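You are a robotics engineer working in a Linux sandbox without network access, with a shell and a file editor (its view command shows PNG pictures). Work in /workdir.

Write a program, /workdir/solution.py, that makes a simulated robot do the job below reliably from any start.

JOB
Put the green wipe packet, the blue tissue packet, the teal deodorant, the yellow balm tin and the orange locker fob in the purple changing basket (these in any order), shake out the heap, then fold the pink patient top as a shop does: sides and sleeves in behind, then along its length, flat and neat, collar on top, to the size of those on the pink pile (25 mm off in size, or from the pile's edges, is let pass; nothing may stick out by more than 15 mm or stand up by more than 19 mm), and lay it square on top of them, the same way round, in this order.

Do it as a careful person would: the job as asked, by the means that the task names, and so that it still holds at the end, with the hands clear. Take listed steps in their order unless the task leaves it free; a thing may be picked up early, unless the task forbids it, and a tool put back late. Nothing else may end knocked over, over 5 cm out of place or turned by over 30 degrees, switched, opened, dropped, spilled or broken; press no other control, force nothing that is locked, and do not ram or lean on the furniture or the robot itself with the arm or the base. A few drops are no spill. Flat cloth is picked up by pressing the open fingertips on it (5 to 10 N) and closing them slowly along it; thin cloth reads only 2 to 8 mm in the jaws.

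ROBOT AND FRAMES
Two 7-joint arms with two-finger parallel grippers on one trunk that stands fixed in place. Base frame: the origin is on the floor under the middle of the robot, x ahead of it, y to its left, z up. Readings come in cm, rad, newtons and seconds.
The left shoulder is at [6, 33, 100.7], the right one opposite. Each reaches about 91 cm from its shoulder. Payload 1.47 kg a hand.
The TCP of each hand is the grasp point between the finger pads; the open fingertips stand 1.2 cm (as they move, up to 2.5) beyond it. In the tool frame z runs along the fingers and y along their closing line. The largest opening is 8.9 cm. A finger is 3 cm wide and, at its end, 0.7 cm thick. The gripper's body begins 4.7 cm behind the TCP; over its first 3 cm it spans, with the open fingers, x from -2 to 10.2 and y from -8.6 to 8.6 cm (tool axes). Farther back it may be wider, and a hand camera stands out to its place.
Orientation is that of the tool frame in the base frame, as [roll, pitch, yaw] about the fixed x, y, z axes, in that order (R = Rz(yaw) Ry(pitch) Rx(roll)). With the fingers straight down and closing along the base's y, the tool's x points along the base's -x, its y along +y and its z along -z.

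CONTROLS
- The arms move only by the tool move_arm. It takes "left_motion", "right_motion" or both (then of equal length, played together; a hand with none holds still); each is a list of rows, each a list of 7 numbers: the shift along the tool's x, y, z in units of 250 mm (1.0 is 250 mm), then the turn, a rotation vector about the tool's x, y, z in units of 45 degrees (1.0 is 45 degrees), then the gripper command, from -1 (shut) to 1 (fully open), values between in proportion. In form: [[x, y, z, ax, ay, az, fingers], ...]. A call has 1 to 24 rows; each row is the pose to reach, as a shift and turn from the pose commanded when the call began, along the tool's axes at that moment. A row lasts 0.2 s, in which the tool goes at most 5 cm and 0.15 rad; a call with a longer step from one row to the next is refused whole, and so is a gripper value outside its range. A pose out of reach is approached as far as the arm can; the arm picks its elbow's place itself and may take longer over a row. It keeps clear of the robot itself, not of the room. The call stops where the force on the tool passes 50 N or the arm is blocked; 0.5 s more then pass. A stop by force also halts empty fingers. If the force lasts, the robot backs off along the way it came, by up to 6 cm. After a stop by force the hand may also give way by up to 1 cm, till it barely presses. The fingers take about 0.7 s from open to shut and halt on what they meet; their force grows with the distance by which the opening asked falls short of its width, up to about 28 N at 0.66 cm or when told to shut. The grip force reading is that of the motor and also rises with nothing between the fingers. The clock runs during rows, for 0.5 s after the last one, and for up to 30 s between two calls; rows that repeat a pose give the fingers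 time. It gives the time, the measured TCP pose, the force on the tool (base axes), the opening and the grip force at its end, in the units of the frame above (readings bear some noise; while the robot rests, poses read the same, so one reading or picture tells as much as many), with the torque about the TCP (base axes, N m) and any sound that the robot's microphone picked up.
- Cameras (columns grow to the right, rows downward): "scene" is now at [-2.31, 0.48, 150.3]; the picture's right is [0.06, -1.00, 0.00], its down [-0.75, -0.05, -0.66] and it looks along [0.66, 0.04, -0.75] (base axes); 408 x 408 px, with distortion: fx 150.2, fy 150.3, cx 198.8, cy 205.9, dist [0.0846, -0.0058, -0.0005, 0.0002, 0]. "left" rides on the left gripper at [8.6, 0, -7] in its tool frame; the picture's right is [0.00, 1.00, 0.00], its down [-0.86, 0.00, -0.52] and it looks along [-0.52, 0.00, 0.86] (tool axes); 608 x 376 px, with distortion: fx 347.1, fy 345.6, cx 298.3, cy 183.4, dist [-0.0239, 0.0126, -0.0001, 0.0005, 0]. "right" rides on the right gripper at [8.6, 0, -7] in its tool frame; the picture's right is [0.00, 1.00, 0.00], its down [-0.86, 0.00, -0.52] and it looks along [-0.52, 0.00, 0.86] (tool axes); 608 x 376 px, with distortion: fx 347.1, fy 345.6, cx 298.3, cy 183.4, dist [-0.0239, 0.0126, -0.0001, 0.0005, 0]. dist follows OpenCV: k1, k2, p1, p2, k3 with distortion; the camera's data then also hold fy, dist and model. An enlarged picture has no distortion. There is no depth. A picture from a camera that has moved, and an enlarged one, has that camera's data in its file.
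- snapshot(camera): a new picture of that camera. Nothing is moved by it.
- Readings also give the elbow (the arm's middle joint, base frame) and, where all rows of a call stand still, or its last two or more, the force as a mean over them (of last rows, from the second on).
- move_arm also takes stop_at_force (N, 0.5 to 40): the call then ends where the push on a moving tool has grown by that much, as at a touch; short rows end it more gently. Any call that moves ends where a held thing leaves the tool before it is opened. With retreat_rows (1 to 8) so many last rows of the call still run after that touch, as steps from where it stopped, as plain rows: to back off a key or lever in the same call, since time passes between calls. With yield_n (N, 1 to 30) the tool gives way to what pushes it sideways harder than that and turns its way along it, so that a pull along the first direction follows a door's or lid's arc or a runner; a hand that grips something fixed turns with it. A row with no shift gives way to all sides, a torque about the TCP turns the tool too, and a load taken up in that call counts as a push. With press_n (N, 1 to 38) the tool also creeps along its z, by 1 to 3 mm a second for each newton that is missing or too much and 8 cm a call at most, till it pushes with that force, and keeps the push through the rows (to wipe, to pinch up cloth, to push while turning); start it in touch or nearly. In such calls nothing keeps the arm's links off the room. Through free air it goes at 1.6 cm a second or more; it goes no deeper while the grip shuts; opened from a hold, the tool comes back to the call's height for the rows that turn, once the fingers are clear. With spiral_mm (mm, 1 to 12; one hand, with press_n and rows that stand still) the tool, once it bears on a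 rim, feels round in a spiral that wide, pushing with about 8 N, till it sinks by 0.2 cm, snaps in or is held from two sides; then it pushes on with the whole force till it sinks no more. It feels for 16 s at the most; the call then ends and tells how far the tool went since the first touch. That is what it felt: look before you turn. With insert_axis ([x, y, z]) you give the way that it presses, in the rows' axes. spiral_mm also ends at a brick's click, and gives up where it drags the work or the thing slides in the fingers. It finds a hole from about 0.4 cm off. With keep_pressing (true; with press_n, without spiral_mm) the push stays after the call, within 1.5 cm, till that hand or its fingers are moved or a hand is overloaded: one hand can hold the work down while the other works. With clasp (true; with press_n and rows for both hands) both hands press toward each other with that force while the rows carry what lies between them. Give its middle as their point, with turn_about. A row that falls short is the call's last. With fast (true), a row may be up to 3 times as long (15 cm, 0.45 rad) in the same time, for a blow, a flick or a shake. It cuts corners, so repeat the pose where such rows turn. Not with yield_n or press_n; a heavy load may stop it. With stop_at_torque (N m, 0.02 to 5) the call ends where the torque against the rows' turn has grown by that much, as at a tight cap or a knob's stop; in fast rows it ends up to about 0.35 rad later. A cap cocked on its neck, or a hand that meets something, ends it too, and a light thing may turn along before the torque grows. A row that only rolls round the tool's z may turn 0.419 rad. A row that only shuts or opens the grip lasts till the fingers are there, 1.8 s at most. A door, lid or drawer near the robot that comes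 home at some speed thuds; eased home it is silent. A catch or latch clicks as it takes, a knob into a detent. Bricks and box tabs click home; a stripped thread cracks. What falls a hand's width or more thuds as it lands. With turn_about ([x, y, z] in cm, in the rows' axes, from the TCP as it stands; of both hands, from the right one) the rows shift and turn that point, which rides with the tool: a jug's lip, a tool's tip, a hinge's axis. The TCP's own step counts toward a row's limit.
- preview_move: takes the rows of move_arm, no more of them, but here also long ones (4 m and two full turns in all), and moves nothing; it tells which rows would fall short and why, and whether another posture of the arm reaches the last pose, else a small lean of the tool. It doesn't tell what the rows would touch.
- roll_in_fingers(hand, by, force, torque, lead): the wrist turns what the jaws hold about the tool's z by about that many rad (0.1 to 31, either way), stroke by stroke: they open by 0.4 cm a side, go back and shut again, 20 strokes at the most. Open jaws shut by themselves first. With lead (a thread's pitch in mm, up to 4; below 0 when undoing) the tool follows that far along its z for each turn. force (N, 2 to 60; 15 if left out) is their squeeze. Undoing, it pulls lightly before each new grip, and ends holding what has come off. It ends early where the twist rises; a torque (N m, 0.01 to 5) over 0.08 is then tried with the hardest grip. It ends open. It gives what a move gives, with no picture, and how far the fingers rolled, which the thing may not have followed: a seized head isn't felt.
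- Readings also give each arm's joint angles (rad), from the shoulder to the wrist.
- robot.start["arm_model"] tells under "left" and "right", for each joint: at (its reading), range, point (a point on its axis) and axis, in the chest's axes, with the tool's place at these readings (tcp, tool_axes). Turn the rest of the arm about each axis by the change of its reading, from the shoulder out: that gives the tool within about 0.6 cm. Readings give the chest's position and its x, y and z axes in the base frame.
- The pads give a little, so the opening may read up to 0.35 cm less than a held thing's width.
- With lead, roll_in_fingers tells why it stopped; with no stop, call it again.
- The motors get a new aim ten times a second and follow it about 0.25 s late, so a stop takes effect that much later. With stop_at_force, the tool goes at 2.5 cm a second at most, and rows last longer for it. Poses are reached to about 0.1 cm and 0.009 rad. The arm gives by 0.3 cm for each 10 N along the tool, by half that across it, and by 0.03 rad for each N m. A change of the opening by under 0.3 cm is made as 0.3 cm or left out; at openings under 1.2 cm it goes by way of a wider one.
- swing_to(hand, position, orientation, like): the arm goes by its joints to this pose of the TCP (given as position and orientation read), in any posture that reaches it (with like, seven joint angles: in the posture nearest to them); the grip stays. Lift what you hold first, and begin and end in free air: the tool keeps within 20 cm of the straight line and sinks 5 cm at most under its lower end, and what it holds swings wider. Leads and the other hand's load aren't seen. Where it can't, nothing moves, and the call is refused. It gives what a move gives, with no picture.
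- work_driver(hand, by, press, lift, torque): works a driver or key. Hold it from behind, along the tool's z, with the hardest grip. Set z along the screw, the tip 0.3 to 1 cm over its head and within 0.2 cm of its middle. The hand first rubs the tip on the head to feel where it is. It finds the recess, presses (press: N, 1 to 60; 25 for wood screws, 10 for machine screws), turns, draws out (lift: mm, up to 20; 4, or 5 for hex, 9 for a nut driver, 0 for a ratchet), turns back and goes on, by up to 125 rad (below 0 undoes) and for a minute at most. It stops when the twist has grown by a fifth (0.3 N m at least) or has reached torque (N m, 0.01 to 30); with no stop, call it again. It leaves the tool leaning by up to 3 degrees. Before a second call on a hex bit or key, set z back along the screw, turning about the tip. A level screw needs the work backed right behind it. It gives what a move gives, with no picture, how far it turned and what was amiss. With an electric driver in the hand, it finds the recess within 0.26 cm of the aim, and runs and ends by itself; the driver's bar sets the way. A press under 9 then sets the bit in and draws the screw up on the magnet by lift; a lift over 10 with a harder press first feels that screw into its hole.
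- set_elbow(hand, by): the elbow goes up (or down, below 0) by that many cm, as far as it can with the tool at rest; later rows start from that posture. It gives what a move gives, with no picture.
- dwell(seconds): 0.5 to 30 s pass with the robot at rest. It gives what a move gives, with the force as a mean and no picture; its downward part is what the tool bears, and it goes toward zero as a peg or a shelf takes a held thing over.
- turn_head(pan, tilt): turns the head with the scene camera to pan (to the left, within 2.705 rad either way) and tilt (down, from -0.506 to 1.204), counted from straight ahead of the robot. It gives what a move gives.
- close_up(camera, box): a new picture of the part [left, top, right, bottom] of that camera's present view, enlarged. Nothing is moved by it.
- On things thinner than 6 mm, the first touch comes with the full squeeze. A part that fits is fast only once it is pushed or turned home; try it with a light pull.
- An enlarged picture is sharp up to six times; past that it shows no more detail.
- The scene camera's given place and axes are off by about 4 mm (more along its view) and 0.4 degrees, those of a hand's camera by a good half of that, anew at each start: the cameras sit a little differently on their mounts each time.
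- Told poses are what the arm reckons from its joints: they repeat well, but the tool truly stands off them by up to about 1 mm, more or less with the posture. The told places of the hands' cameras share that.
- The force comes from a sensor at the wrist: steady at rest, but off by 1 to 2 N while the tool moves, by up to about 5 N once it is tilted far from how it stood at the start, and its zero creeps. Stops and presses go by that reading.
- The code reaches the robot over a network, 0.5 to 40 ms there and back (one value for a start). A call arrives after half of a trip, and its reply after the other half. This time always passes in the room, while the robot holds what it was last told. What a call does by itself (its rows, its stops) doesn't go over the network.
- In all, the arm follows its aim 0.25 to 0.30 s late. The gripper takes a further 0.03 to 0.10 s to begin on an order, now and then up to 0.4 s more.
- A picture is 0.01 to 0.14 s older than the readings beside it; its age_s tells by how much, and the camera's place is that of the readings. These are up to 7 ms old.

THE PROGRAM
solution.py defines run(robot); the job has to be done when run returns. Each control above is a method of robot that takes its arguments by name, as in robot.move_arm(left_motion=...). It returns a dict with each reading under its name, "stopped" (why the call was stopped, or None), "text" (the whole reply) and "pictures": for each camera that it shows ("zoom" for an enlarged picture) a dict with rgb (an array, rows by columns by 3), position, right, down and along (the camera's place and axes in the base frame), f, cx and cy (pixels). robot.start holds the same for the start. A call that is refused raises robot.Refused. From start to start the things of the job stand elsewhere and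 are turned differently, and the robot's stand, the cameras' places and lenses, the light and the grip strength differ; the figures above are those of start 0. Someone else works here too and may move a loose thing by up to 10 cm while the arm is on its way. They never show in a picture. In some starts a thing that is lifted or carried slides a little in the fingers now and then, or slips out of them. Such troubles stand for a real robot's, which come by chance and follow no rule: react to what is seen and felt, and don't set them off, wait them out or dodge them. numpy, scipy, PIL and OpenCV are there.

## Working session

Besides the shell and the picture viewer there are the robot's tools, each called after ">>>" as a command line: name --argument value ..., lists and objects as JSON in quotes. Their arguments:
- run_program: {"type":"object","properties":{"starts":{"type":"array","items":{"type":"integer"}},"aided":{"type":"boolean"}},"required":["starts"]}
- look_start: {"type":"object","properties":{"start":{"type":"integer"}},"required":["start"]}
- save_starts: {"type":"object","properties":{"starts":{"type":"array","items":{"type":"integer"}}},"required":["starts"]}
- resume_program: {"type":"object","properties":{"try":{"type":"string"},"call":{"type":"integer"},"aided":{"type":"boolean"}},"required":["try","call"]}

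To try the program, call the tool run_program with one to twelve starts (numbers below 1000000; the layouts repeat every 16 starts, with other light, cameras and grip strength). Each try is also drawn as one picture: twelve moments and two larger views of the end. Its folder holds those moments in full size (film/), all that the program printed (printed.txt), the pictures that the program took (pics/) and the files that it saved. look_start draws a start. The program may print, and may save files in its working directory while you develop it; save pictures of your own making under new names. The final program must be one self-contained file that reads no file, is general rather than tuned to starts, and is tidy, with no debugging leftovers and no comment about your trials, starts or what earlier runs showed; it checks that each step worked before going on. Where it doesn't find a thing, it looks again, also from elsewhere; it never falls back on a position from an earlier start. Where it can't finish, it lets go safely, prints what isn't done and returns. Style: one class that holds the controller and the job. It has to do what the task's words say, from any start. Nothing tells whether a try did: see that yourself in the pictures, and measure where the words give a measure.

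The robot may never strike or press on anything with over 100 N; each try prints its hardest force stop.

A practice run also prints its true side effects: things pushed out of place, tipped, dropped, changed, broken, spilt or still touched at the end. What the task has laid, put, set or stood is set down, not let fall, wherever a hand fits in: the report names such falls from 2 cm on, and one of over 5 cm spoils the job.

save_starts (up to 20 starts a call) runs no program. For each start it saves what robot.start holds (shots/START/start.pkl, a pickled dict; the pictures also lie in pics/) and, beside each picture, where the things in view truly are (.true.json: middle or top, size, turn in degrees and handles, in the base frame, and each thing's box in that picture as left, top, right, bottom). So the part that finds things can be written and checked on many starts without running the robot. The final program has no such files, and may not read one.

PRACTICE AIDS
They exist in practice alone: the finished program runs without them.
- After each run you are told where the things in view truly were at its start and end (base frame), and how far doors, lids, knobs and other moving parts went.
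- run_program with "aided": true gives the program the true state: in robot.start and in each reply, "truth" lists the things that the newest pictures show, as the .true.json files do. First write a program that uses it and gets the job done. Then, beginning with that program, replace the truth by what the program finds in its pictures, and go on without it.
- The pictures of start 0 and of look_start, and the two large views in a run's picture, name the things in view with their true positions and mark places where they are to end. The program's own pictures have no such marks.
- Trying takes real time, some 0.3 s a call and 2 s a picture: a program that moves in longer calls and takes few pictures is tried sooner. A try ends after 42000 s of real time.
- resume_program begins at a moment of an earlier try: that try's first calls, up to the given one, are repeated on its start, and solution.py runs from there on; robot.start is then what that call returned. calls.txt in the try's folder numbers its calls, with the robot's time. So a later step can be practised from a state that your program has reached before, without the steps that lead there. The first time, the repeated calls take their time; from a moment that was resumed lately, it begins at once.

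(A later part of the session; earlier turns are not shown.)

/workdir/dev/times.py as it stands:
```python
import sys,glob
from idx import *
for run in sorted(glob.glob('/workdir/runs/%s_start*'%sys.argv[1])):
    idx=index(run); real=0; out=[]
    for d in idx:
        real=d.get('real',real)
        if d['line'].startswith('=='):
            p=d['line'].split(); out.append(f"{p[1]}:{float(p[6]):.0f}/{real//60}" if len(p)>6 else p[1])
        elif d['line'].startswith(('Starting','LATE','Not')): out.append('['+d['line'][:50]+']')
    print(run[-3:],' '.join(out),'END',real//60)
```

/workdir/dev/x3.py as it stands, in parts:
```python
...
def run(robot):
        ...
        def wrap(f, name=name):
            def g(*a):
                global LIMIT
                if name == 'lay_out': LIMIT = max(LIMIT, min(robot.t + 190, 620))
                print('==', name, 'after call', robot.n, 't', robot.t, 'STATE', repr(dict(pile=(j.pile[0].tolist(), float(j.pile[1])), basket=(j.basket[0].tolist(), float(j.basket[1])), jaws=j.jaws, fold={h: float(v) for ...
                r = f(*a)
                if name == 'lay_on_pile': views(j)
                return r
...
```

```bash
cd /workdir/dev; python3 times.py 026; cd ..; for r in runs/026_start*; do echo "--- $r"; grep -E '^(variant|hold|notch|Mishap|laid out|neck|strip|lacks|== (hang|flip))' $r/log.txt | sed 's/ STATE.*//; s/after call//; s/np.float64//g; s/\([0-9]\.[0-9][0-9]\)[0-9]*/\1/g' | cut -c1-170 | tr '\n' ';' | sed 's/== //g'; echo; done
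```

```text
300 hang:140/10 hand_over:148/20 hang:168/45 hand_over:180/54 hold_up:197/63 take_other_sleeve:210/70 hang:210/70 hand_over:222/76 hold_up:240/87 take_other_sleeve:254/93 hang:254/93 hand_over:266/97 hold_up:285/104 take_other_sleeve:296/107 hang:296/107 hand_over:309/111 hold_up:324/117 take_other_sleeve:337/121 hang:337/121 hand_over:348/125 hold_up:361/129 take_other_sleeve:372/135 hang:372/135 hand_over:384/139 hold_up:400/146 take_other_sleeve:410/150 hang:410/150 hand_over:422/153 hold_up:439/158 take_other_sleeve:450/162 hang:450/162 [LATE] END 163
301 hang:130/12 hand_over:138/21 hang:153/38 hand_over:164/48 hold_up:180/59 take_other_sleeve:191/66 hang:191/66 hand_over:201/71 hold_up:219/83 take_other_sleeve:229/88 hold_up:246/95 flip:261/102 hold_up:284/109 lay_out:293/112 take_side:299/114 turn_side:333/128 fold_sides:345/134 find_crease:357/139 take_crease:363/139 lay_on_pile:384/150 views END 156
302 hang:198/53 hand_over:207/57 hang:220/63 hand_over:232/69 hold_up:248/78 take_other_sleeve:262/86 hang:262/86 hand_over:274/91 hold_up:291/97 take_other_sleeve:303/101 hang:303/101 hand_over:316/105 hold_up:328/109 take_other_sleeve:341/113 hold_up:366/123 hang:383/130 hand_over:392/134 hang:409/141 hand_over:419/146 hold_up:435/152 take_other_sleeve:446/155 hang:446/155 [LATE] END 157
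303 hang:143/10 hand_over:151/16 hang:168/27 hand_over:178/33 hold_up:190/41 take_other_sleeve:201/50 hang:201/50 hand_over:213/57 hold_up:234/68 take_other_sleeve:247/75 hang:247/75 hand_over:260/83 hold_up:277/92 take_other_sleeve:289/96 hang:289/96 hand_over:300/100 hold_up:318/106 take_other_sleeve:331/111 hang:331/111 hand_over:345/116 hold_up:358/120 take_other_sleeve:369/125 hang:369/125 hand_over:381/130 hold_up:399/138 take_other_sleeve:412/144 hang:412/144 hand_over:425/149 hang:431/151 hand_over:439/154 hang:444/155 hand_over:452/158 [LATE] END 158
304 hang:141/9 hand_over:149/19 hang:168/42 hand_over:180/52 hold_up:197/62 take_other_sleeve:210/69 hold_up:230/84 flip:243/92 hold_up:270/102 lay_out:280/105 take_side:287/107 turn_side:321/122 fold_sides:334/126 find_crease:348/132 take_crease:354/132 lay_on_pile:375/144 views END 151
305 hang:138/16 hand_over:146/22 hang:164/33 hand_over:174/40 hold_up:186/50 take_other_sleeve:199/58 hang:199/58 hand_over:211/64 hold_up:229/74 take_other_sleeve:242/82 hang:242/82 hand_over:255/89 hold_up:272/96 take_other_sleeve:286/101 hang:286/101 hand_over:297/104 hold_up:310/108 take_other_sleeve:322/113 hang:322/113 hand_over:332/116 hold_up:349/122 take_other_sleeve:361/126 hang:361/126 hand_over:374/132 hang:382/135 hand_over:390/138 hang:409/146 hand_over:419/150 hold_up:436/156 take_other_sleeve:449/161 hang:449/161 [LATE] END 162
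306 hang:138/11 hand_over:147/24 hang:162/42 hand_over:172/51 hold_up:185/58 take_other_sleeve:199/66 hold_up:222/81 flip:234/89 hold_up:258/98 lay_out:268/102 take_side:274/104 turn_side:305/115 fold_sides:316/119 find_crease:332/125 take_crease:337/125 lay_on_pile:357/135 views END 143
307 hang:132/11 hand_over:139/21 hang:158/43 hand_over:167/51 hold_up:182/60 take_other_sleeve:194/67 hold_up:210/77 flip:223/87 hold_up:247/96 lay_out:258/99 take_side:264/101 turn_side:300/115 fold_sides:313/119 find_crease:326/123 take_crease:332/123 lay_on_pile:355/136 views END 143
308 hang:150/15 hand_over:160/21 hang:176/30 hand_over:187/38 hold_up:203/50 take_other_sleeve:215/58 hang:215/58 hand_over:227/65 hold_up:243/72 take_other_sleeve:256/80 hold_up:277/93 flip:289/98 hold_up:312/105 lay_out:321/108 take_side:327/110 turn_side:363/124 turn_over:374/128 fold_sides:417/143 find_crease:432/148 take_crease:434/149 lay_on_pile:454/157 views END 163
309 hang:143/10 hand_over:152/21 hang:170/44 hand_over:182/54 hold_up:194/60 take_other_sleeve:207/69 hold_up:229/86 flip:244/94 hold_up:265/102 lay_out:276/106 take_side:282/108 turn_side:316/124 fold_sides:327/128 find_crease:340/134 take_crease:344/134 lay_on_pile:359/142 views END 151
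310 hang:127/11 hand_over:135/21 hang:152/44 hand_over:164/55 hold_up:180/71 take_other_sleeve:191/81 hang:191/81 hand_over:202/87 hold_up:218/96 take_other_sleeve:231/102 hang:231/102 hand_over:242/106 hold_up:259/113 take_other_sleeve:272/119 hang:272/119 hand_over:282/123 hold_up:298/130 take_other_sleeve:311/137 hang:311/137 hand_over:323/143 hold_up:336/149 take_other_sleeve:348/155 hang:348/155 hand_over:360/160 hold_up:376/166 take_other_sleeve:388/170 hang:388/170 hand_over:398/173 hold_up:416/177 take_other_sleeve:428/182 hang:428/182 hand_over:439/184 [LATE] END 189
311 hang:140/16 hand_over:148/23 hang:164/35 hand_over:175/43 hold_up:187/51 take_other_sleeve:198/58 hang:198/58 hand_over:210/65 hold_up:227/75 take_other_sleeve:241/84 hang:241/84 hand_over:251/89 hold_up:268/96 take_other_sleeve:282/101 hang:282/101 hand_over:294/106 hold_up:310/111 take_other_sleeve:321/115 hang:321/115 hand_over:333/120 hold_up:350/126 take_other_sleeve:361/132 hang:361/132 hand_over:373/138 hold_up:396/147 take_other_sleeve:409/152 hang:409/152 hand_over:426/158 hold_up:443/164 [LATE] END 166
--- runs/026_start300
variant 5.0 26.5;hang  102 t 139.8;hang  111 t 168.1;notch 69.65 6.0;hold - 69.7 0.38 65.0 37.5;hang  129 t 210.5;notch 71.37 6.0;hold - 71.4 0.32 67.0 37.0;hang  149 t 253.7;notch 69.19 9.5;hold - 69.2 0.32 63.5 41.0;hang  168 t 296.5;notch 69.65 9.5;hold - 69.7 0.49 56.0 38.5;hang  186 t 336.7;notch 66.85 8.5;hold - 66.9 0.52 56.0 37.5;hang  203 t 372.2;notch 66.85 9.5;hold - 66.9 0.53 56.5 38.0;hang  220 t 410.2;notch 66.85 9.5;hold - 66.9 0.48 55.0 38.0;hang  237 t 450.0;
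--- runs/026_start301
variant 4.0 25.5;hang  102 t 130.3;hang  111 t 152.6;notch 64.03 7.5;hold - 64.0 0.37 67.0 36.0;hang  127 t 191.2;notch 67.56 25.5;hold - 64.3 0.98 46.0 46.5;flip  163 t 261.0;hold - 39.7 0.73 47.0 59.0;laid out 109.99 2448.64 [(37.84), (44.32), (43.88), (43.4), (46.08), (53.52), (24.52)];neck (array([88.4, 13.3]), (0.03), (0.19)) front 0.91;lacks [(0.45), (0.70)];neck (array([64.9, 27.9]), (1.50), (0.21)) front 0.92;strip -7.09 [50.2 50.2 50.1 50.2 50.  50.  50.  50.2] [76.8 76.6 76.4 76.4 76.6 76.6 76.6 76.4] [26.6 26.4 26.3 26.2 26.6 26.6 26.6 26.2] -0.00 True;
--- runs/026_start302
variant 6.0 26.5;hang  121 t 197.8;hang  130 t 219.8;notch 67.95 14.0;hold - 68.0 0.3 61.5 40.0;hang  149 t 261.9;notch 68.33 11.5;hold - 68.3 0.33 63.0 40.0;hang  168 t 302.7;notch 66.42 15.5;Mishap: the top is not in the fingers.;hang  204 t 383.1;hang  213 t 409.0;notch 65.15 11.0;hold - 65.2 0.73 64.0 34.5;hang  231 t 446.4;
--- runs/026_start303
variant 4.0 25.5;hang  106 t 143.4;hang  115 t 168.2;notch 66.86 6.5;hold - 66.9 0.64 64.0 33.0;hang  132 t 201.2;notch 68.43 7.0;hold - 68.4 0.64 64.5 30.5;hang  151 t 247.2;notch 66.40 7.0;hold - 66.4 0.63 64.0 30.5;hang  169 t 289.0;notch 66.36 7.0;hold - 66.4 0.65 63.5 30.5;hang  187 t 331.4;notch 66.20 8.0;hold - 66.2 0.69 63.5 30.5;hang  205 t 369.1;notch 68.35 5.5;hold - 68.4 0.69 66.5 30.0;hang  224 t 411.9;Mishap: the top lies out of reach.;hang  233 t 431.2;Mishap: the top lies out of reach.;hang  240 t 444.3;
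--- runs/026_start304
variant 5.0 26.5;hang  102 t 141.0;hang  111 t 168.1;notch 68.82 24.5;hold - 62.3 0.99 46.0 45.5;flip  147 t 243.2;hold - 40.8 0.87 49.5 56.5;laid out 107.59 2494.72 [(38.68), (45.0), (46.4), (48.04), (53.36), (54.16), (7.92)];neck (array([84.7, 14.5]), (0.06), (0.20)) front 0.91;lacks [(1.95), (1.95)];lacks [(0.32), (1.12)];neck (array([64.9, 25. ]), (1.53), (0.25)) front 0.91;strip -10.08 [51.6 51.6 51.6 51.4 51.2 51.2 51.2 51.4] [78.2 78.  77.8 77.8 78.  78.  78.2 78.2] [26.6 26.4 26.2 26.4 26.8 26.8 27.  26.8] -0.00 True;
--- runs/026_start305
variant 4.0 26.5;hang  103 t 138.2;hang  112 t 164.2;notch 64.31 7.0;hold - 64.3 0.63 67.0 32.0;hang  130 t 199.1;notch 66.50 7.5;hold - 66.5 0.75 67.0 31.0;hang  149 t 242.1;notch 67.68 7.0;hold - 67.7 0.62 68.0 32.5;hang  168 t 285.5;notch 66.45 7.5;hold - 66.5 0.63 65.5 32.5;hang  186 t 322.1;notch 66.15 7.5;hold - 66.2 0.63 65.5 33.0;hang  204 t 361.3;Mishap: the top lies out of reach.;hang  213 t 381.8;hang  222 t 408.7;notch 66.15 6.5;hold - 66.2 0.58 61.0 32.5;hang  240 t 449.4;
--- runs/026_start306
variant 6.0 26.5;hang  113 t 137.8;hang  122 t 161.7;notch 69.65 22.0;hold - 60.1 1.0 45.0 47.5;flip  155 t 234.2;hold - 38.8 0.76 47.0 58.0;laid out 108.39 2459.04 [(36.72), (43.88), (43.4), (44.80), (49.32), (60.76), (13.32)];neck (array([88. , 17.1]), (0.03), (0.10)) front 0.90;lacks [(0.95), (1.95)];lacks [(0.92), (1.62)];lacks [(1.00), (1.48)];neck (array([65.4, 30.7]), (1.60), (0.24)) front 0.92;strip -4.26 [53.  52.8 52.6 52.2 52.  51.6 51.4 51.2] [80.6 80.2 79.8 79.6 79.6 79.4 79.  78.6] [27.6 27.4 27.2 27.4 27.6 27.8 27.6 27.4] -0.06 True;
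--- runs/026_start307
variant 5.0 25.5;hang  104 t 131.5;hang  113 t 157.7;notch 64.07 21.0;hold - 62.3 0.97 46.0 47.0;flip  146 t 223.3;hold - 40.8 0.85 48.5 61.5;laid out 101.99 2311.52 [(38.44), (45.16), (45.72), (46.92), (55.12), (49.48), (0.0)];neck (array([88. , 22.2]), (0.10), (0.26)) front 0.89;lacks [(1.65), (1.95)];lacks [(0.79), (1.26)];neck (array([64.5, 32.5]), (1.60), (0.20)) front 0.90;strip -2.78 [52.  52.2 52.  51.8 51.6 51.6 51.6 51.8] [78.8 78.8 78.6 78.6 78.6 78.8 78.8 78.6] [26.8 26.6 26.6 26.8 27.  27.2 27.2 26.8] -0.00 True;
--- runs/026_start308
variant 6.0 26.5;hang  114 t 150.0;hang  123 t 176.5;notch 66.85 13.5;hold - 66.9 0.58 56.0 38.5;hang  140 t 215.2;notch 71.91 17.5;hold - 57.2 1.0 44.5 47.5;flip  174 t 289.1;hold - 37.6 0.74 45.5 60.0;laid out 106.79 2362.08 [(34.88), (42.6), (43.04), (43.96), (48.0), (58.72), (8.32)];neck (array([89.1, 16. ]), (0.0), (0.22)) front 0.27;neck (array([60.6, 44.1]), (1.50), (0.37)) front 0.90;lacks [(2.45), (3.20)];lacks [(1.02), (1.49)];lacks [(0.47), (1.21)];neck (array([66.6, 34.1]), (1.50), (0.25)) front 0.93;strip -0.99 [54.2 54.  54.  54.  53.8 53.4 53.4 53.4] [81.2 80.8 80.6 80.6 80.6 80.4 80.2 79.6] [27.  26.8 26.6 26.6 26.8 27.  26.8 26.2] -0.03 True;
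--- runs/026_start309
variant 6.0 25.5;hang  102 t 143.1;hang  111 t 170.2;notch 68.53 23.0;hold - 62.8 0.98 46.0 43.0;flip  146 t 243.5;hold - 37.8 0.78 51.5 58.0;laid out 109.19 2520.64 [(35.72), (41.6), (43.76), (49.32), (54.92), (56.12), (18.64)];neck (array([86.2, 13.8]), (0.0), (0.13)) front 0.91;lacks [(1.20), (1.45)];lacks [(0.37), (0.89)];neck (array([64.9, 29.3]), (1.53), (0.18)) front 0.91;strip -5.75 [50.8 50.6 50.8 50.8 50.6 50.6 50.4 50.6] [78.2 78.2 78.  78.  78.  78.2 78.  77. ] [27.4 27.6 27.2 27.2 27.4 27.6 27.6 26.4] -0.01 True;
--- runs/026_start310
variant 5.0 26.5;hang  102 t 126.8;hang  111 t 152.5;notch 63.93 8.0;hold - 63.9 0.51 64.5 26.5;hang  129 t 191.2;notch 64.56 5.5;hold - 64.6 0.34 63.0 28.5;hang  148 t 231.3;notch 65.87 5.0;hold - 65.9 0.34 64.0 29.0;hang  167 t 271.8;notch 66.27 5.0;hold - 66.3 0.34 63.5 29.5;hang  186 t 310.7;notch 67.42 6.0;hold - 67.4 0.35 61.5 30.5;hang  205 t 347.9;notch 67.31 5.5;hold - 67.3 0.35 62.0 30.0;hang  224 t 388.4;notch 65.14 5.5;hold - 65.1 0.38 59.5 30.0;hang  242 t 427.7;
--- runs/026_start311
variant 6.0 25.5;hang  102 t 139.5;hang  111 t 163.9;notch 65.45 6.0;hold - 65.5 0.63 64.5 29.5;hang  129 t 197.8;notch 68.44 5.5;hold - 68.4 0.61 67.0 30.0;hang  148 t 240.6;notch 66.30 6.0;hold - 66.3 0.6 65.5 31.0;hang  166 t 281.8;notch 66.22 7.5;hold - 66.2 0.73 65.0 30.0;hang  184 t 320.9;notch 65.99 7.5;hold - 66.0 0.76 65.0 30.5;hang  202 t 360.9;notch 65.91 9.0;hold - 65.9 0.76 65.0 30.0;hang  220 t 408.8;
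```

```bash
cd /workdir/dev; python3 top.py 026 | cut -c1-220; cat stereo.py
```

```text
026_start301 228 top 82.0 corners [[15.1, 16.0, 77.6], [-16.8, 14.3, 80.2], [-17.7, -12.1, 79.6], [14.5, -15.7, 80.2]] neck [17.6  -0.77]
026_start301 230 top 82.0 corners [[15.1, 16.0, 77.6], [-16.8, 14.3, 80.2], [-17.7, -12.1, 79.6], [14.5, -15.7, 80.2]] neck [17.6  -0.77]
026_start304 214 top 82.6 corners [[14.1, 16.4, 76.9], [-17.8, 12.4, 81.2], [-17.4, -13.2, 80.1], [14.8, -14.7, 77.2]] neck [17.19 -1.54]
026_start304 216 top 82.6 corners [[14.1, 16.4, 76.9], [-17.8, 12.4, 81.2], [-17.4, -13.2, 80.1], [14.8, -14.7, 77.2]] neck [17.19 -1.54]
026_start306 224 top 83.2 corners [[15.6, 14.3, 78.0], [-17.7, 13.8, 80.1], [-18.0, -12.1, 79.4], [15.3, -15.1, 78.2]] neck [16.48 -2.41]
026_start306 226 top 83.2 corners [[15.6, 14.3, 78.0], [-17.7, 13.8, 80.1], [-18.0, -12.1, 79.4], [15.3, -15.1, 78.2]] neck [16.48 -2.41]
026_start307 212 top 83.3 corners [[-17.3, 13.1, 81.5], [-18.5, -12.4, 83.2], [13.2, -14.3, 77.9], [13.4, 14.8, 78.7]] neck [14.86 -0.91]
026_start307 214 top 83.3 corners [[-17.3, 13.1, 81.5], [-18.5, -12.4, 83.2], [13.2, -14.3, 77.9], [13.4, 14.8, 78.7]] neck [14.86 -0.91]
026_start308 259 top 81.7 corners [[17.4, 14.2, 80.0], [-16.9, 14.1, 81.0], [-17.9, -13.9, 79.4], [14.0, -14.9, 77.6]] neck [17.49  0.03]
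026_start308 261 top 81.7 corners [[17.4, 14.2, 80.0], [-16.9, 14.1, 81.0], [-17.9, -13.9, 79.4], [14.0, -14.9, 77.6]] neck [17.49  0.03]
026_start309 211 top 82.6 corners [[-17.5, 13.8, 82.2], [-16.8, -12.9, 79.2], [14.0, -14.5, 78.4], [15.1, 13.2, 80.0]] neck [16.42 -1.42]
026_start309 213 top 82.6 corners [[-17.5, 13.8, 82.2], [-16.8, -12.9, 79.2], [14.0, -14.5, 78.4], [15.1, 13.2, 80.0]] neck [16.42 -1.42]
# usage: stereo.py RUN... : height maps from the last pairs of right-hand pictures
import sys; ARGS=sys.argv[1:]; __name__='x'
exec(open('/workdir/dev/necks.py').read())
def heights(j,files,c,ang,pitch=0.15):
    g0=j.level_grid((-24,24),(-20,20),0,pitch); xy=g0[...,:2]@j.turned(ang).T+c; P=[pic(j,f) for f in files]
    L=[np.log(cv2.GaussianBlur(cv2.imread(f).astype(np.float32).mean(2),(0,0),0.7)+4) for f in files]; L=[np.clip(l-cv2.GaussianBlur(l,(0,0),4),-.08,.08) for l in L]
    zs=np.arange(74,85,0.15); sc=[]
    for z in zs:
        g=np.dstack([xy,np.full(xy.shape[:2],z)]); a,b=[cv2.remap(l,j.project(p,g).astype(np.float32),None,cv2.INTER_LINEAR) for l,p in zip(L,P)]
        B=lambda v:cv2.GaussianBlur(v,(0,0),4.5); sc.append(B(a*b)/np.sqrt(B(a*a)*B(b*b)+1e-12))
    sc=np.array(sc); H=zs[sc.argmax(0)]; g=np.dstack([xy,H])
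    ims=[cv2.remap(cv2.imread(f),j.project(p,g).astype(np.float32),None,cv2.INTER_LINEAR) for f,p in zip(files,P)]
    pink=np.all([im[...,2].astype(int)>im[...,1].astype(int)+25 for im in ims],0)&(sc.max(0)>0.45)
    return g0,H,pink,ims[0]
if True:
  out=[]
  for a in ARGS:
   for RUN in sorted(glob.glob(f'/workdir/runs/{a}*')):
    idx=index(RUN); S=state(idx); j=job(); j.table_tint={'right':0,'left':0,'scene':0}
    for i,d in enumerate(idx):
        if d['line'].startswith('== views'):
            ds=[e for e in idx[i:] if 'file' in e and '_right' in e['file']][:2]
            g0,H,pink,im=heights(j,[e['file'] for e in ds],np.array(S['pile'][0]),S['pile'][1])
            v=cv2.applyColorMap(np.clip((H-78.3)/4.5*255,0,255).astype(np.uint8),cv2.COLORMAP_JET); v[~pink]=im[~pink]//2
            v=cv2.resize(np.ascontiguousarray(v[::-1,::-1]),None,fx=1.5,fy=1.5); px=lambda q:(int((20-q[1])*10),int((24-q[0])*10))
            cv2.rectangle(v,px((18.6,14.3)),px((-18.6,-14.3)),(255,255,255),1)
            h=H[pink]-78.3; msg=f"{os.path.basename(RUN)} med {np.median(h):.1f} p90 {np.percentile(h,90):.1f} p99 {np.percentile(h,99):.1f} top {ds[0].get('truth',{}).get('top_z',0)-78.3:.1f}"
            cv2.putText(v,msg,(3,13),0,0.42,(255,255,255),1); print(msg); out.append(v)
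  n=min(4,len(out))
  while len(out)%n: out.append(out[0]*0)
  cv2.imwrite('/tmp/t.png',np.vstack([np.hstack(out[i:i+n]) for i in range(0,len(out),n)]))
```

View /tmp/t.png

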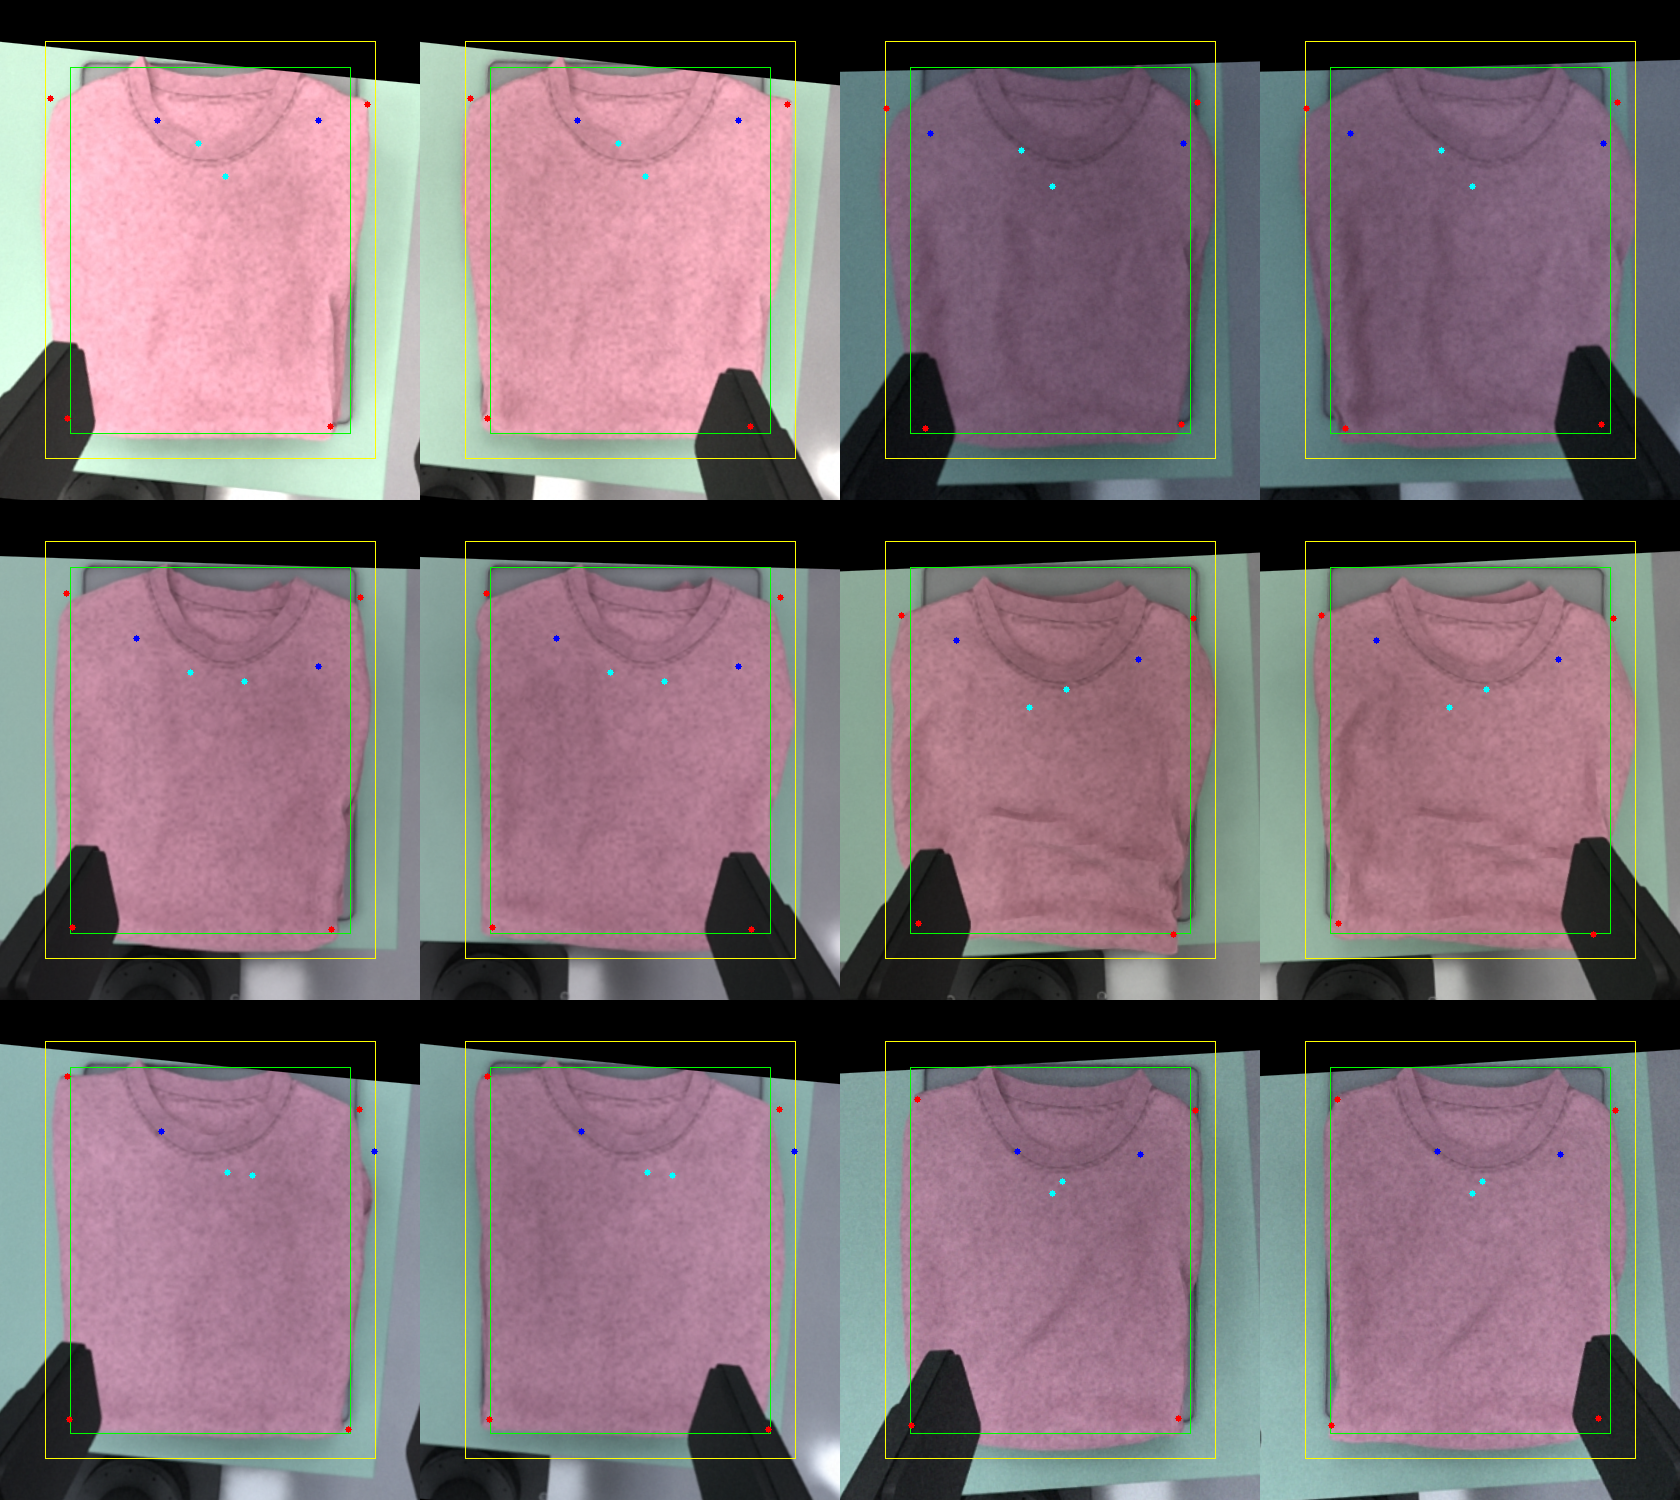

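```bash
cd /workdir; ls; ls src dev; wc -l src/*; cat src/constants.txt; cat src/p0*
```

```text
__pycache__
dev
pics
runs
shots
solution.py
src
start0
dev:
_state.py
all.py
base.py
build.py
chain.py
cloth1.py
cls.py
col.py
dbg.py
dry.py
e1.py
e2.py
e3.py
e4.py
e5.py
e6.py
fake.py
g1.py
gaps.py
ghost.py
hangv.py
hemv.py
holds.py
idx.py
kin.py
last.sh
lay.py
lib0.py
mk.sh
mkstate.py
mont.py
neck2.py
neck3.py
neck4.py
necks.py
off.py
optfling.py
optfling2.py
optswing.py
optswing2.py
prev.py
r1.py
seq.py
src016
src020
src025
src026
stage.py
stereo.py
times.py
tips.py
tipv.py
top.py
trailv.py
turnv.py
util.py
views.py
x1.py
x2.py
x3.py

src:
constants.txt
p0.py
p1.py
p2.py
p3.py
p4.py
p5.py
   12 src/constants.txt
  193 src/p0.py
  185 src/p1.py
  126 src/p2.py
  241 src/p3.py
  192 src/p4.py
   44 src/p5.py
  993 total
LENGTH, WIDTH = 36.0, 27.6  # of a folded top
BODY, STRIP = 46.5, 26.0  # its width spread out, and with the sides in; lifting it widens that a little
PATIENCE = 900  # seconds after which nothing is begun anew
COLLAR = (0, 4, 6.3, 7.6, 9.2, 12), (0, 0.35, 1.0, 1.8, 0.35, -0.8)  # its outline, outward from the middle
FINGER = 2.5  # how far the shut fingertips stand beyond the grasp point
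AHEAD, LEFT = np.array([1.0, 0.0]), np.array([0.0, 1.0])
# Rows of (x, z) that throw the top out ahead by its hem, and of (distance past the pile's near edge, height over
# the pile) that swing it out over the pile once it is folded.
FLING = [(62, 139), (74, 139), (62, 138), (53, 137), (52, 137), (53, 139), (65, 134), (76, 128), (75, 139), (80, 130),
         (83, 117), (81, 104), (72, 96), (63, 86)]
SWING = [(4, 39), (-2, 39), (-15, 39), (-14, 39), (-2, 39), (11, 37), (17, 37), (16, 26), (13, 17)]
INSET, TOL = 5.0, 4.5
"""Tidies five toiletries into a basket, shakes out a top, folds it and lays it on its pile.

Lengths are in cm, in the robot's base frame.
"""
import cv2
import numpy as np
from scipy.optimize import least_squares
from scipy.spatial.transform import Rotation

TABLE, TRAY, PILE_TOP = 74.0, 74.4, 78.3
UP = np.array([0.0, 0.0, 1.0])
SIDE = {"left": 1, "right": -1}
OTHER = {"left": "right", "right": "left"}
SHOULDER = {"left": np.array([6.0, 33.0, 100.7]), "right": np.array([6.0, -33.0, 100.7])}
WRIST = np.array([7.6, 0.0, 24.7])  # from the wrist to the grasp point, in the axes of an unrolled tool
PARK = {"left": (42, 58, 108), "right": (42, -52, 108)}
REACH = 87.0
WIDE = 8.9

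# Colours: ranges of log(red / green) and log(blue / green), counted from those of the table.
COLOURS = {
    "teal": ((-3, -0.17), (-0.05, 0.33)),
    "green": ((-3, -0.15), (-3, -0.15)),
    "blue": ((-3, 0.1), (0.27, 3)),
    "yellow": ((0.1, 0.48), (-3, -0.35)),
    "orange": ((0.52, 3), (-3, -0.17)),
    "purple": ((0.25, 3), (0.48, 3)),
    "pink": ((0.33, 3), (-0.05, 0.42)),
}

# Name: its place in the basket, and the ways it can lie. Each gives the length (0 for an upright cylinder), width,
# foot and top of the coloured part, and the height at which to grip.
ITEMS = {
    "teal deodorant": ((-4.0, 5.8), [(0, 3.0, 0, 1.9, 5.1), (3.8, 3.0, 0.8, 2.2, 2.85)]),
    "green wipe packet": ((2.9, -4.4), [(7.0, 4.2, 0, 2.0, 2.75), (7.0, 2.0, 0, 4.2, 3.5)]),
    "blue tissue packet": ((2.9, 4.4), [(6.9, 4.45, 0, 2.2, 2.75), (6.9, 2.2, 0, 4.5, 3.5)]),
    "yellow balm tin": ((-4.0, -5.4), [(0, 3.6, 1.3, 2.2, 2.85)]),
    "orange locker fob": ((-4.0, -0.2), [(4.4, 2.95, 0.3, 1.4, 2.85), (4.4, 1.6, 0.3, 2.8, 3.0)]),
}
#CONSTANTS


class Job:
    def __init__(self, robot):
        self.robot = robot
        self.reply = robot.start
        self.aim = {hand: self.pose(hand) for hand in SIDE}
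        self.jaws = {hand: WIDE for hand in SIDE}
        self.table_tint = {}
        self.head_error = np.eye(3)
        self.scene = self.pile = self.basket = None
        self.fold, self.slant = {}, {}

    # ---- Moving

    def pose(self, hand):
        turn = Rotation.from_euler("xyz", self.reply[hand + "_orientation"]).as_matrix()
        return np.array(self.reply[hand + "_position"], float), turn

    def place(self, hand):
        return self.aim[hand][0]

    def opening(self, hand):
        return self.reply[hand + "_opening"]

    def force(self, hand):
        return np.array(self.reply[hand + "_contact_force"], float)

    @staticmethod
    def way(heading):
        return np.array([np.cos(np.radians(heading)), np.sin(np.radians(heading)), 0.0])

    @staticmethod
    def tool(heading, lean):
        """Fingers down, leaning toward the heading and closing across it (degrees)."""
        return Rotation.from_euler("ZYZ", [heading, 180 - lean, 180], degrees=True).as_matrix()

    @staticmethod
    def bearing(hand, point):
        x, y = np.asarray(point[:2]) - SHOULDER[hand][:2]
        return np.degrees(np.arctan2(y, x))

    @staticmethod
    def wrist_distance(hand, point, turn):
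        x, y, z = turn.T @ (point - SHOULDER[hand])
        return np.hypot(np.hypot(x, y) - WRIST[0], z - WRIST[2])

    @staticmethod
    def lean(hand, point, least=0.0, limit=62.0):
        """How far the tool must lean away from its shoulder for the wrist to stay within the limit."""
        leans = np.radians(np.arange(least, 111))
        offset = np.asarray(point, float) - SHOULDER[hand]
        spans = np.hypot(np.hypot(*offset[:2]) - WRIST[0] * np.cos(leans) - WRIST[2] * np.sin(leans),
                         offset[2] - WRIST[0] * np.sin(leans) + WRIST[2] * np.cos(leans))
        return np.degrees(leans[np.argmin(np.maximum(spans, limit))])

    def outward(self, hand, point, least=0.0, limit=62.0, ridge=None):
        """The tool leaning just enough to reach the point; with ridge, its pads lie along that compass direction."""
        turn = self.tool(self.bearing(hand, point), self.lean(hand, point, least, limit))
        if ridge is None:
            return turn
        across = np.cross(turn[:, 2], self.way(ridge))
        across /= np.linalg.norm(across)
        return np.c_[np.cross(across, turn[:, 2]), across, turn[:, 2]]

    def play(self, paths, **options):
        """Plays rows of (position, orientation, opening) for one hand or both; tells if they all ran."""
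        count = max(map(len, paths.values()))
        paths = {hand: rows + rows[-1:] * (count - len(rows)) for hand, rows in paths.items()}
        for first in range(0, count, 24):
            motions = {}
            for hand, rows in paths.items():
                origin, axes = self.aim[hand]
                motions[hand + "_motion"] = [
                    [*axes.T @ (point - origin) / 25, *Rotation.from_matrix(axes.T @ turn).as_rotvec() / (np.pi / 4),
                     float(np.clip(2 * jaws / WIDE - 1, -1, 1))] for point, turn, jaws in rows[first:first + 24]]
            self.reply = self.robot.move_arm(**motions, **options)
            there = not self.reply["stopped"]
            for hand, rows in paths.items():
                point, turn, self.jaws[hand] = rows[first:first + 24][-1]
                got = self.pose(hand)
                miss = max(np.linalg.norm(got[0] - point), 15 * Rotation.from_matrix(turn.T @ got[1]).magnitude())
                self.aim[hand] = got if self.reply["stopped"] or "press_n" in options else (point, turn)
                if miss > 1.5:
                    self.aim[hand], there = got, False
            if not there:
                return False
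        return True

    def go(self, *legs, step=4.8, rest=0, **options):
        """Moves through legs, each {hand: (position, orientation or None, opening if it changes)}."""
        hands = {hand for leg in legs for hand in leg}
        paths = {hand: [(*self.aim[hand], self.jaws[hand])] for hand in hands}
        for leg in legs:
            moves = {}
            for hand in hands:
                start, axes, jaws = paths[hand][-1]
                point, turn, jaws = (*leg.get(hand, (start, None)), jaws)[:3]
                swing = np.zeros(3) if turn is None else Rotation.from_matrix(axes.T @ turn).as_rotvec()
                moves[hand] = start, np.array(point, float) - start, axes, swing, jaws
            need = max(max(np.linalg.norm(m[1]) / step, np.linalg.norm(m[3]) * 33 / max(step, 4.8)) for m in moves.values())
            count = max(1, int(np.ceil(need)))
            for hand, (start, shift, axes, swing, jaws) in moves.items():
                paths[hand] += [(start + shift * part, axes @ Rotation.from_rotvec(swing * part).as_matrix(), jaws)
                                for part in np.arange(1, count + 1) / count]
        if step > 4.9:
            options["fast"] = True
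        return self.play({hand: rows[1:] + rows[-1:] * rest for hand, rows in paths.items()}, **options)

    def at(self, hand, point, *jaws, **style):
        """A leg that takes one hand to the point, or as near to it as the arm reaches."""
        offset = np.array(point, float) - SHOULDER[hand]
        offset[:2] *= min(np.sqrt(REACH ** 2 - offset[2] ** 2) / np.hypot(*offset[:2]), 1)
        point = SHOULDER[hand] + offset
        return {hand: (point, self.outward(hand, point, **style), *jaws)}

    def shifted(self, shift, *hands):
        """A leg that shifts the hands without turning them."""
        return {hand: (self.place(hand) + shift, None) for hand in hands}

    def parked(self, *hands):
        return {hand: self.at(hand, PARK[hand], WIDE, least=20)[hand] for hand in hands}

    def grip(self, **openings):
        return self.play({hand: [(*self.aim[hand], jaws)] for hand, jaws in openings.items()})

    def swing(self, hand, point, turn):
        """Takes a hand to the pose by its joints, so that the elbow ends on top."""
        bearing = self.bearing(hand, point)
        roll = Rotation.from_matrix(self.tool(bearing, np.degrees(np.arccos(-turn[2, 2]))).T @ turn).as_rotvec()[2]
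        like = [-SIDE[hand] * np.radians(bearing), -0.3, 0, 2.2, 0, 0.8, roll]
        angles = Rotation.from_matrix(turn).as_euler("xyz")
        self.reply = self.robot.swing_to(hand=hand, position=point.tolist(), orientation=angles.tolist(), like=like)
        self.aim[hand] = self.pose(hand)

    def straighten(self, *hands, beyond=0.8):
        """Brings elbows that have drifted aside back on top, where the arms reach farthest and move most freely."""
        for hand in hands:
            if abs(self.reply[hand + "_joint angles"][2]) > beyond:
                try:
                    if self.holds(hand):
                        self.reply = self.robot.set_elbow(hand=hand, by=20)
                    else:
                        self.swing(hand, *self.aim[hand])
                except self.robot.Refused:
                    print('refused to straighten', hand)  #D
                    continue

    def get_ready(self):
        for hand in SIDE:
            self.swing(hand, *self.parked(hand)[hand][:2])
        self.reply = self.robot.turn_head(pan=0.15, tilt=0.6)
        self.scene = self.snapshot("scene")
```

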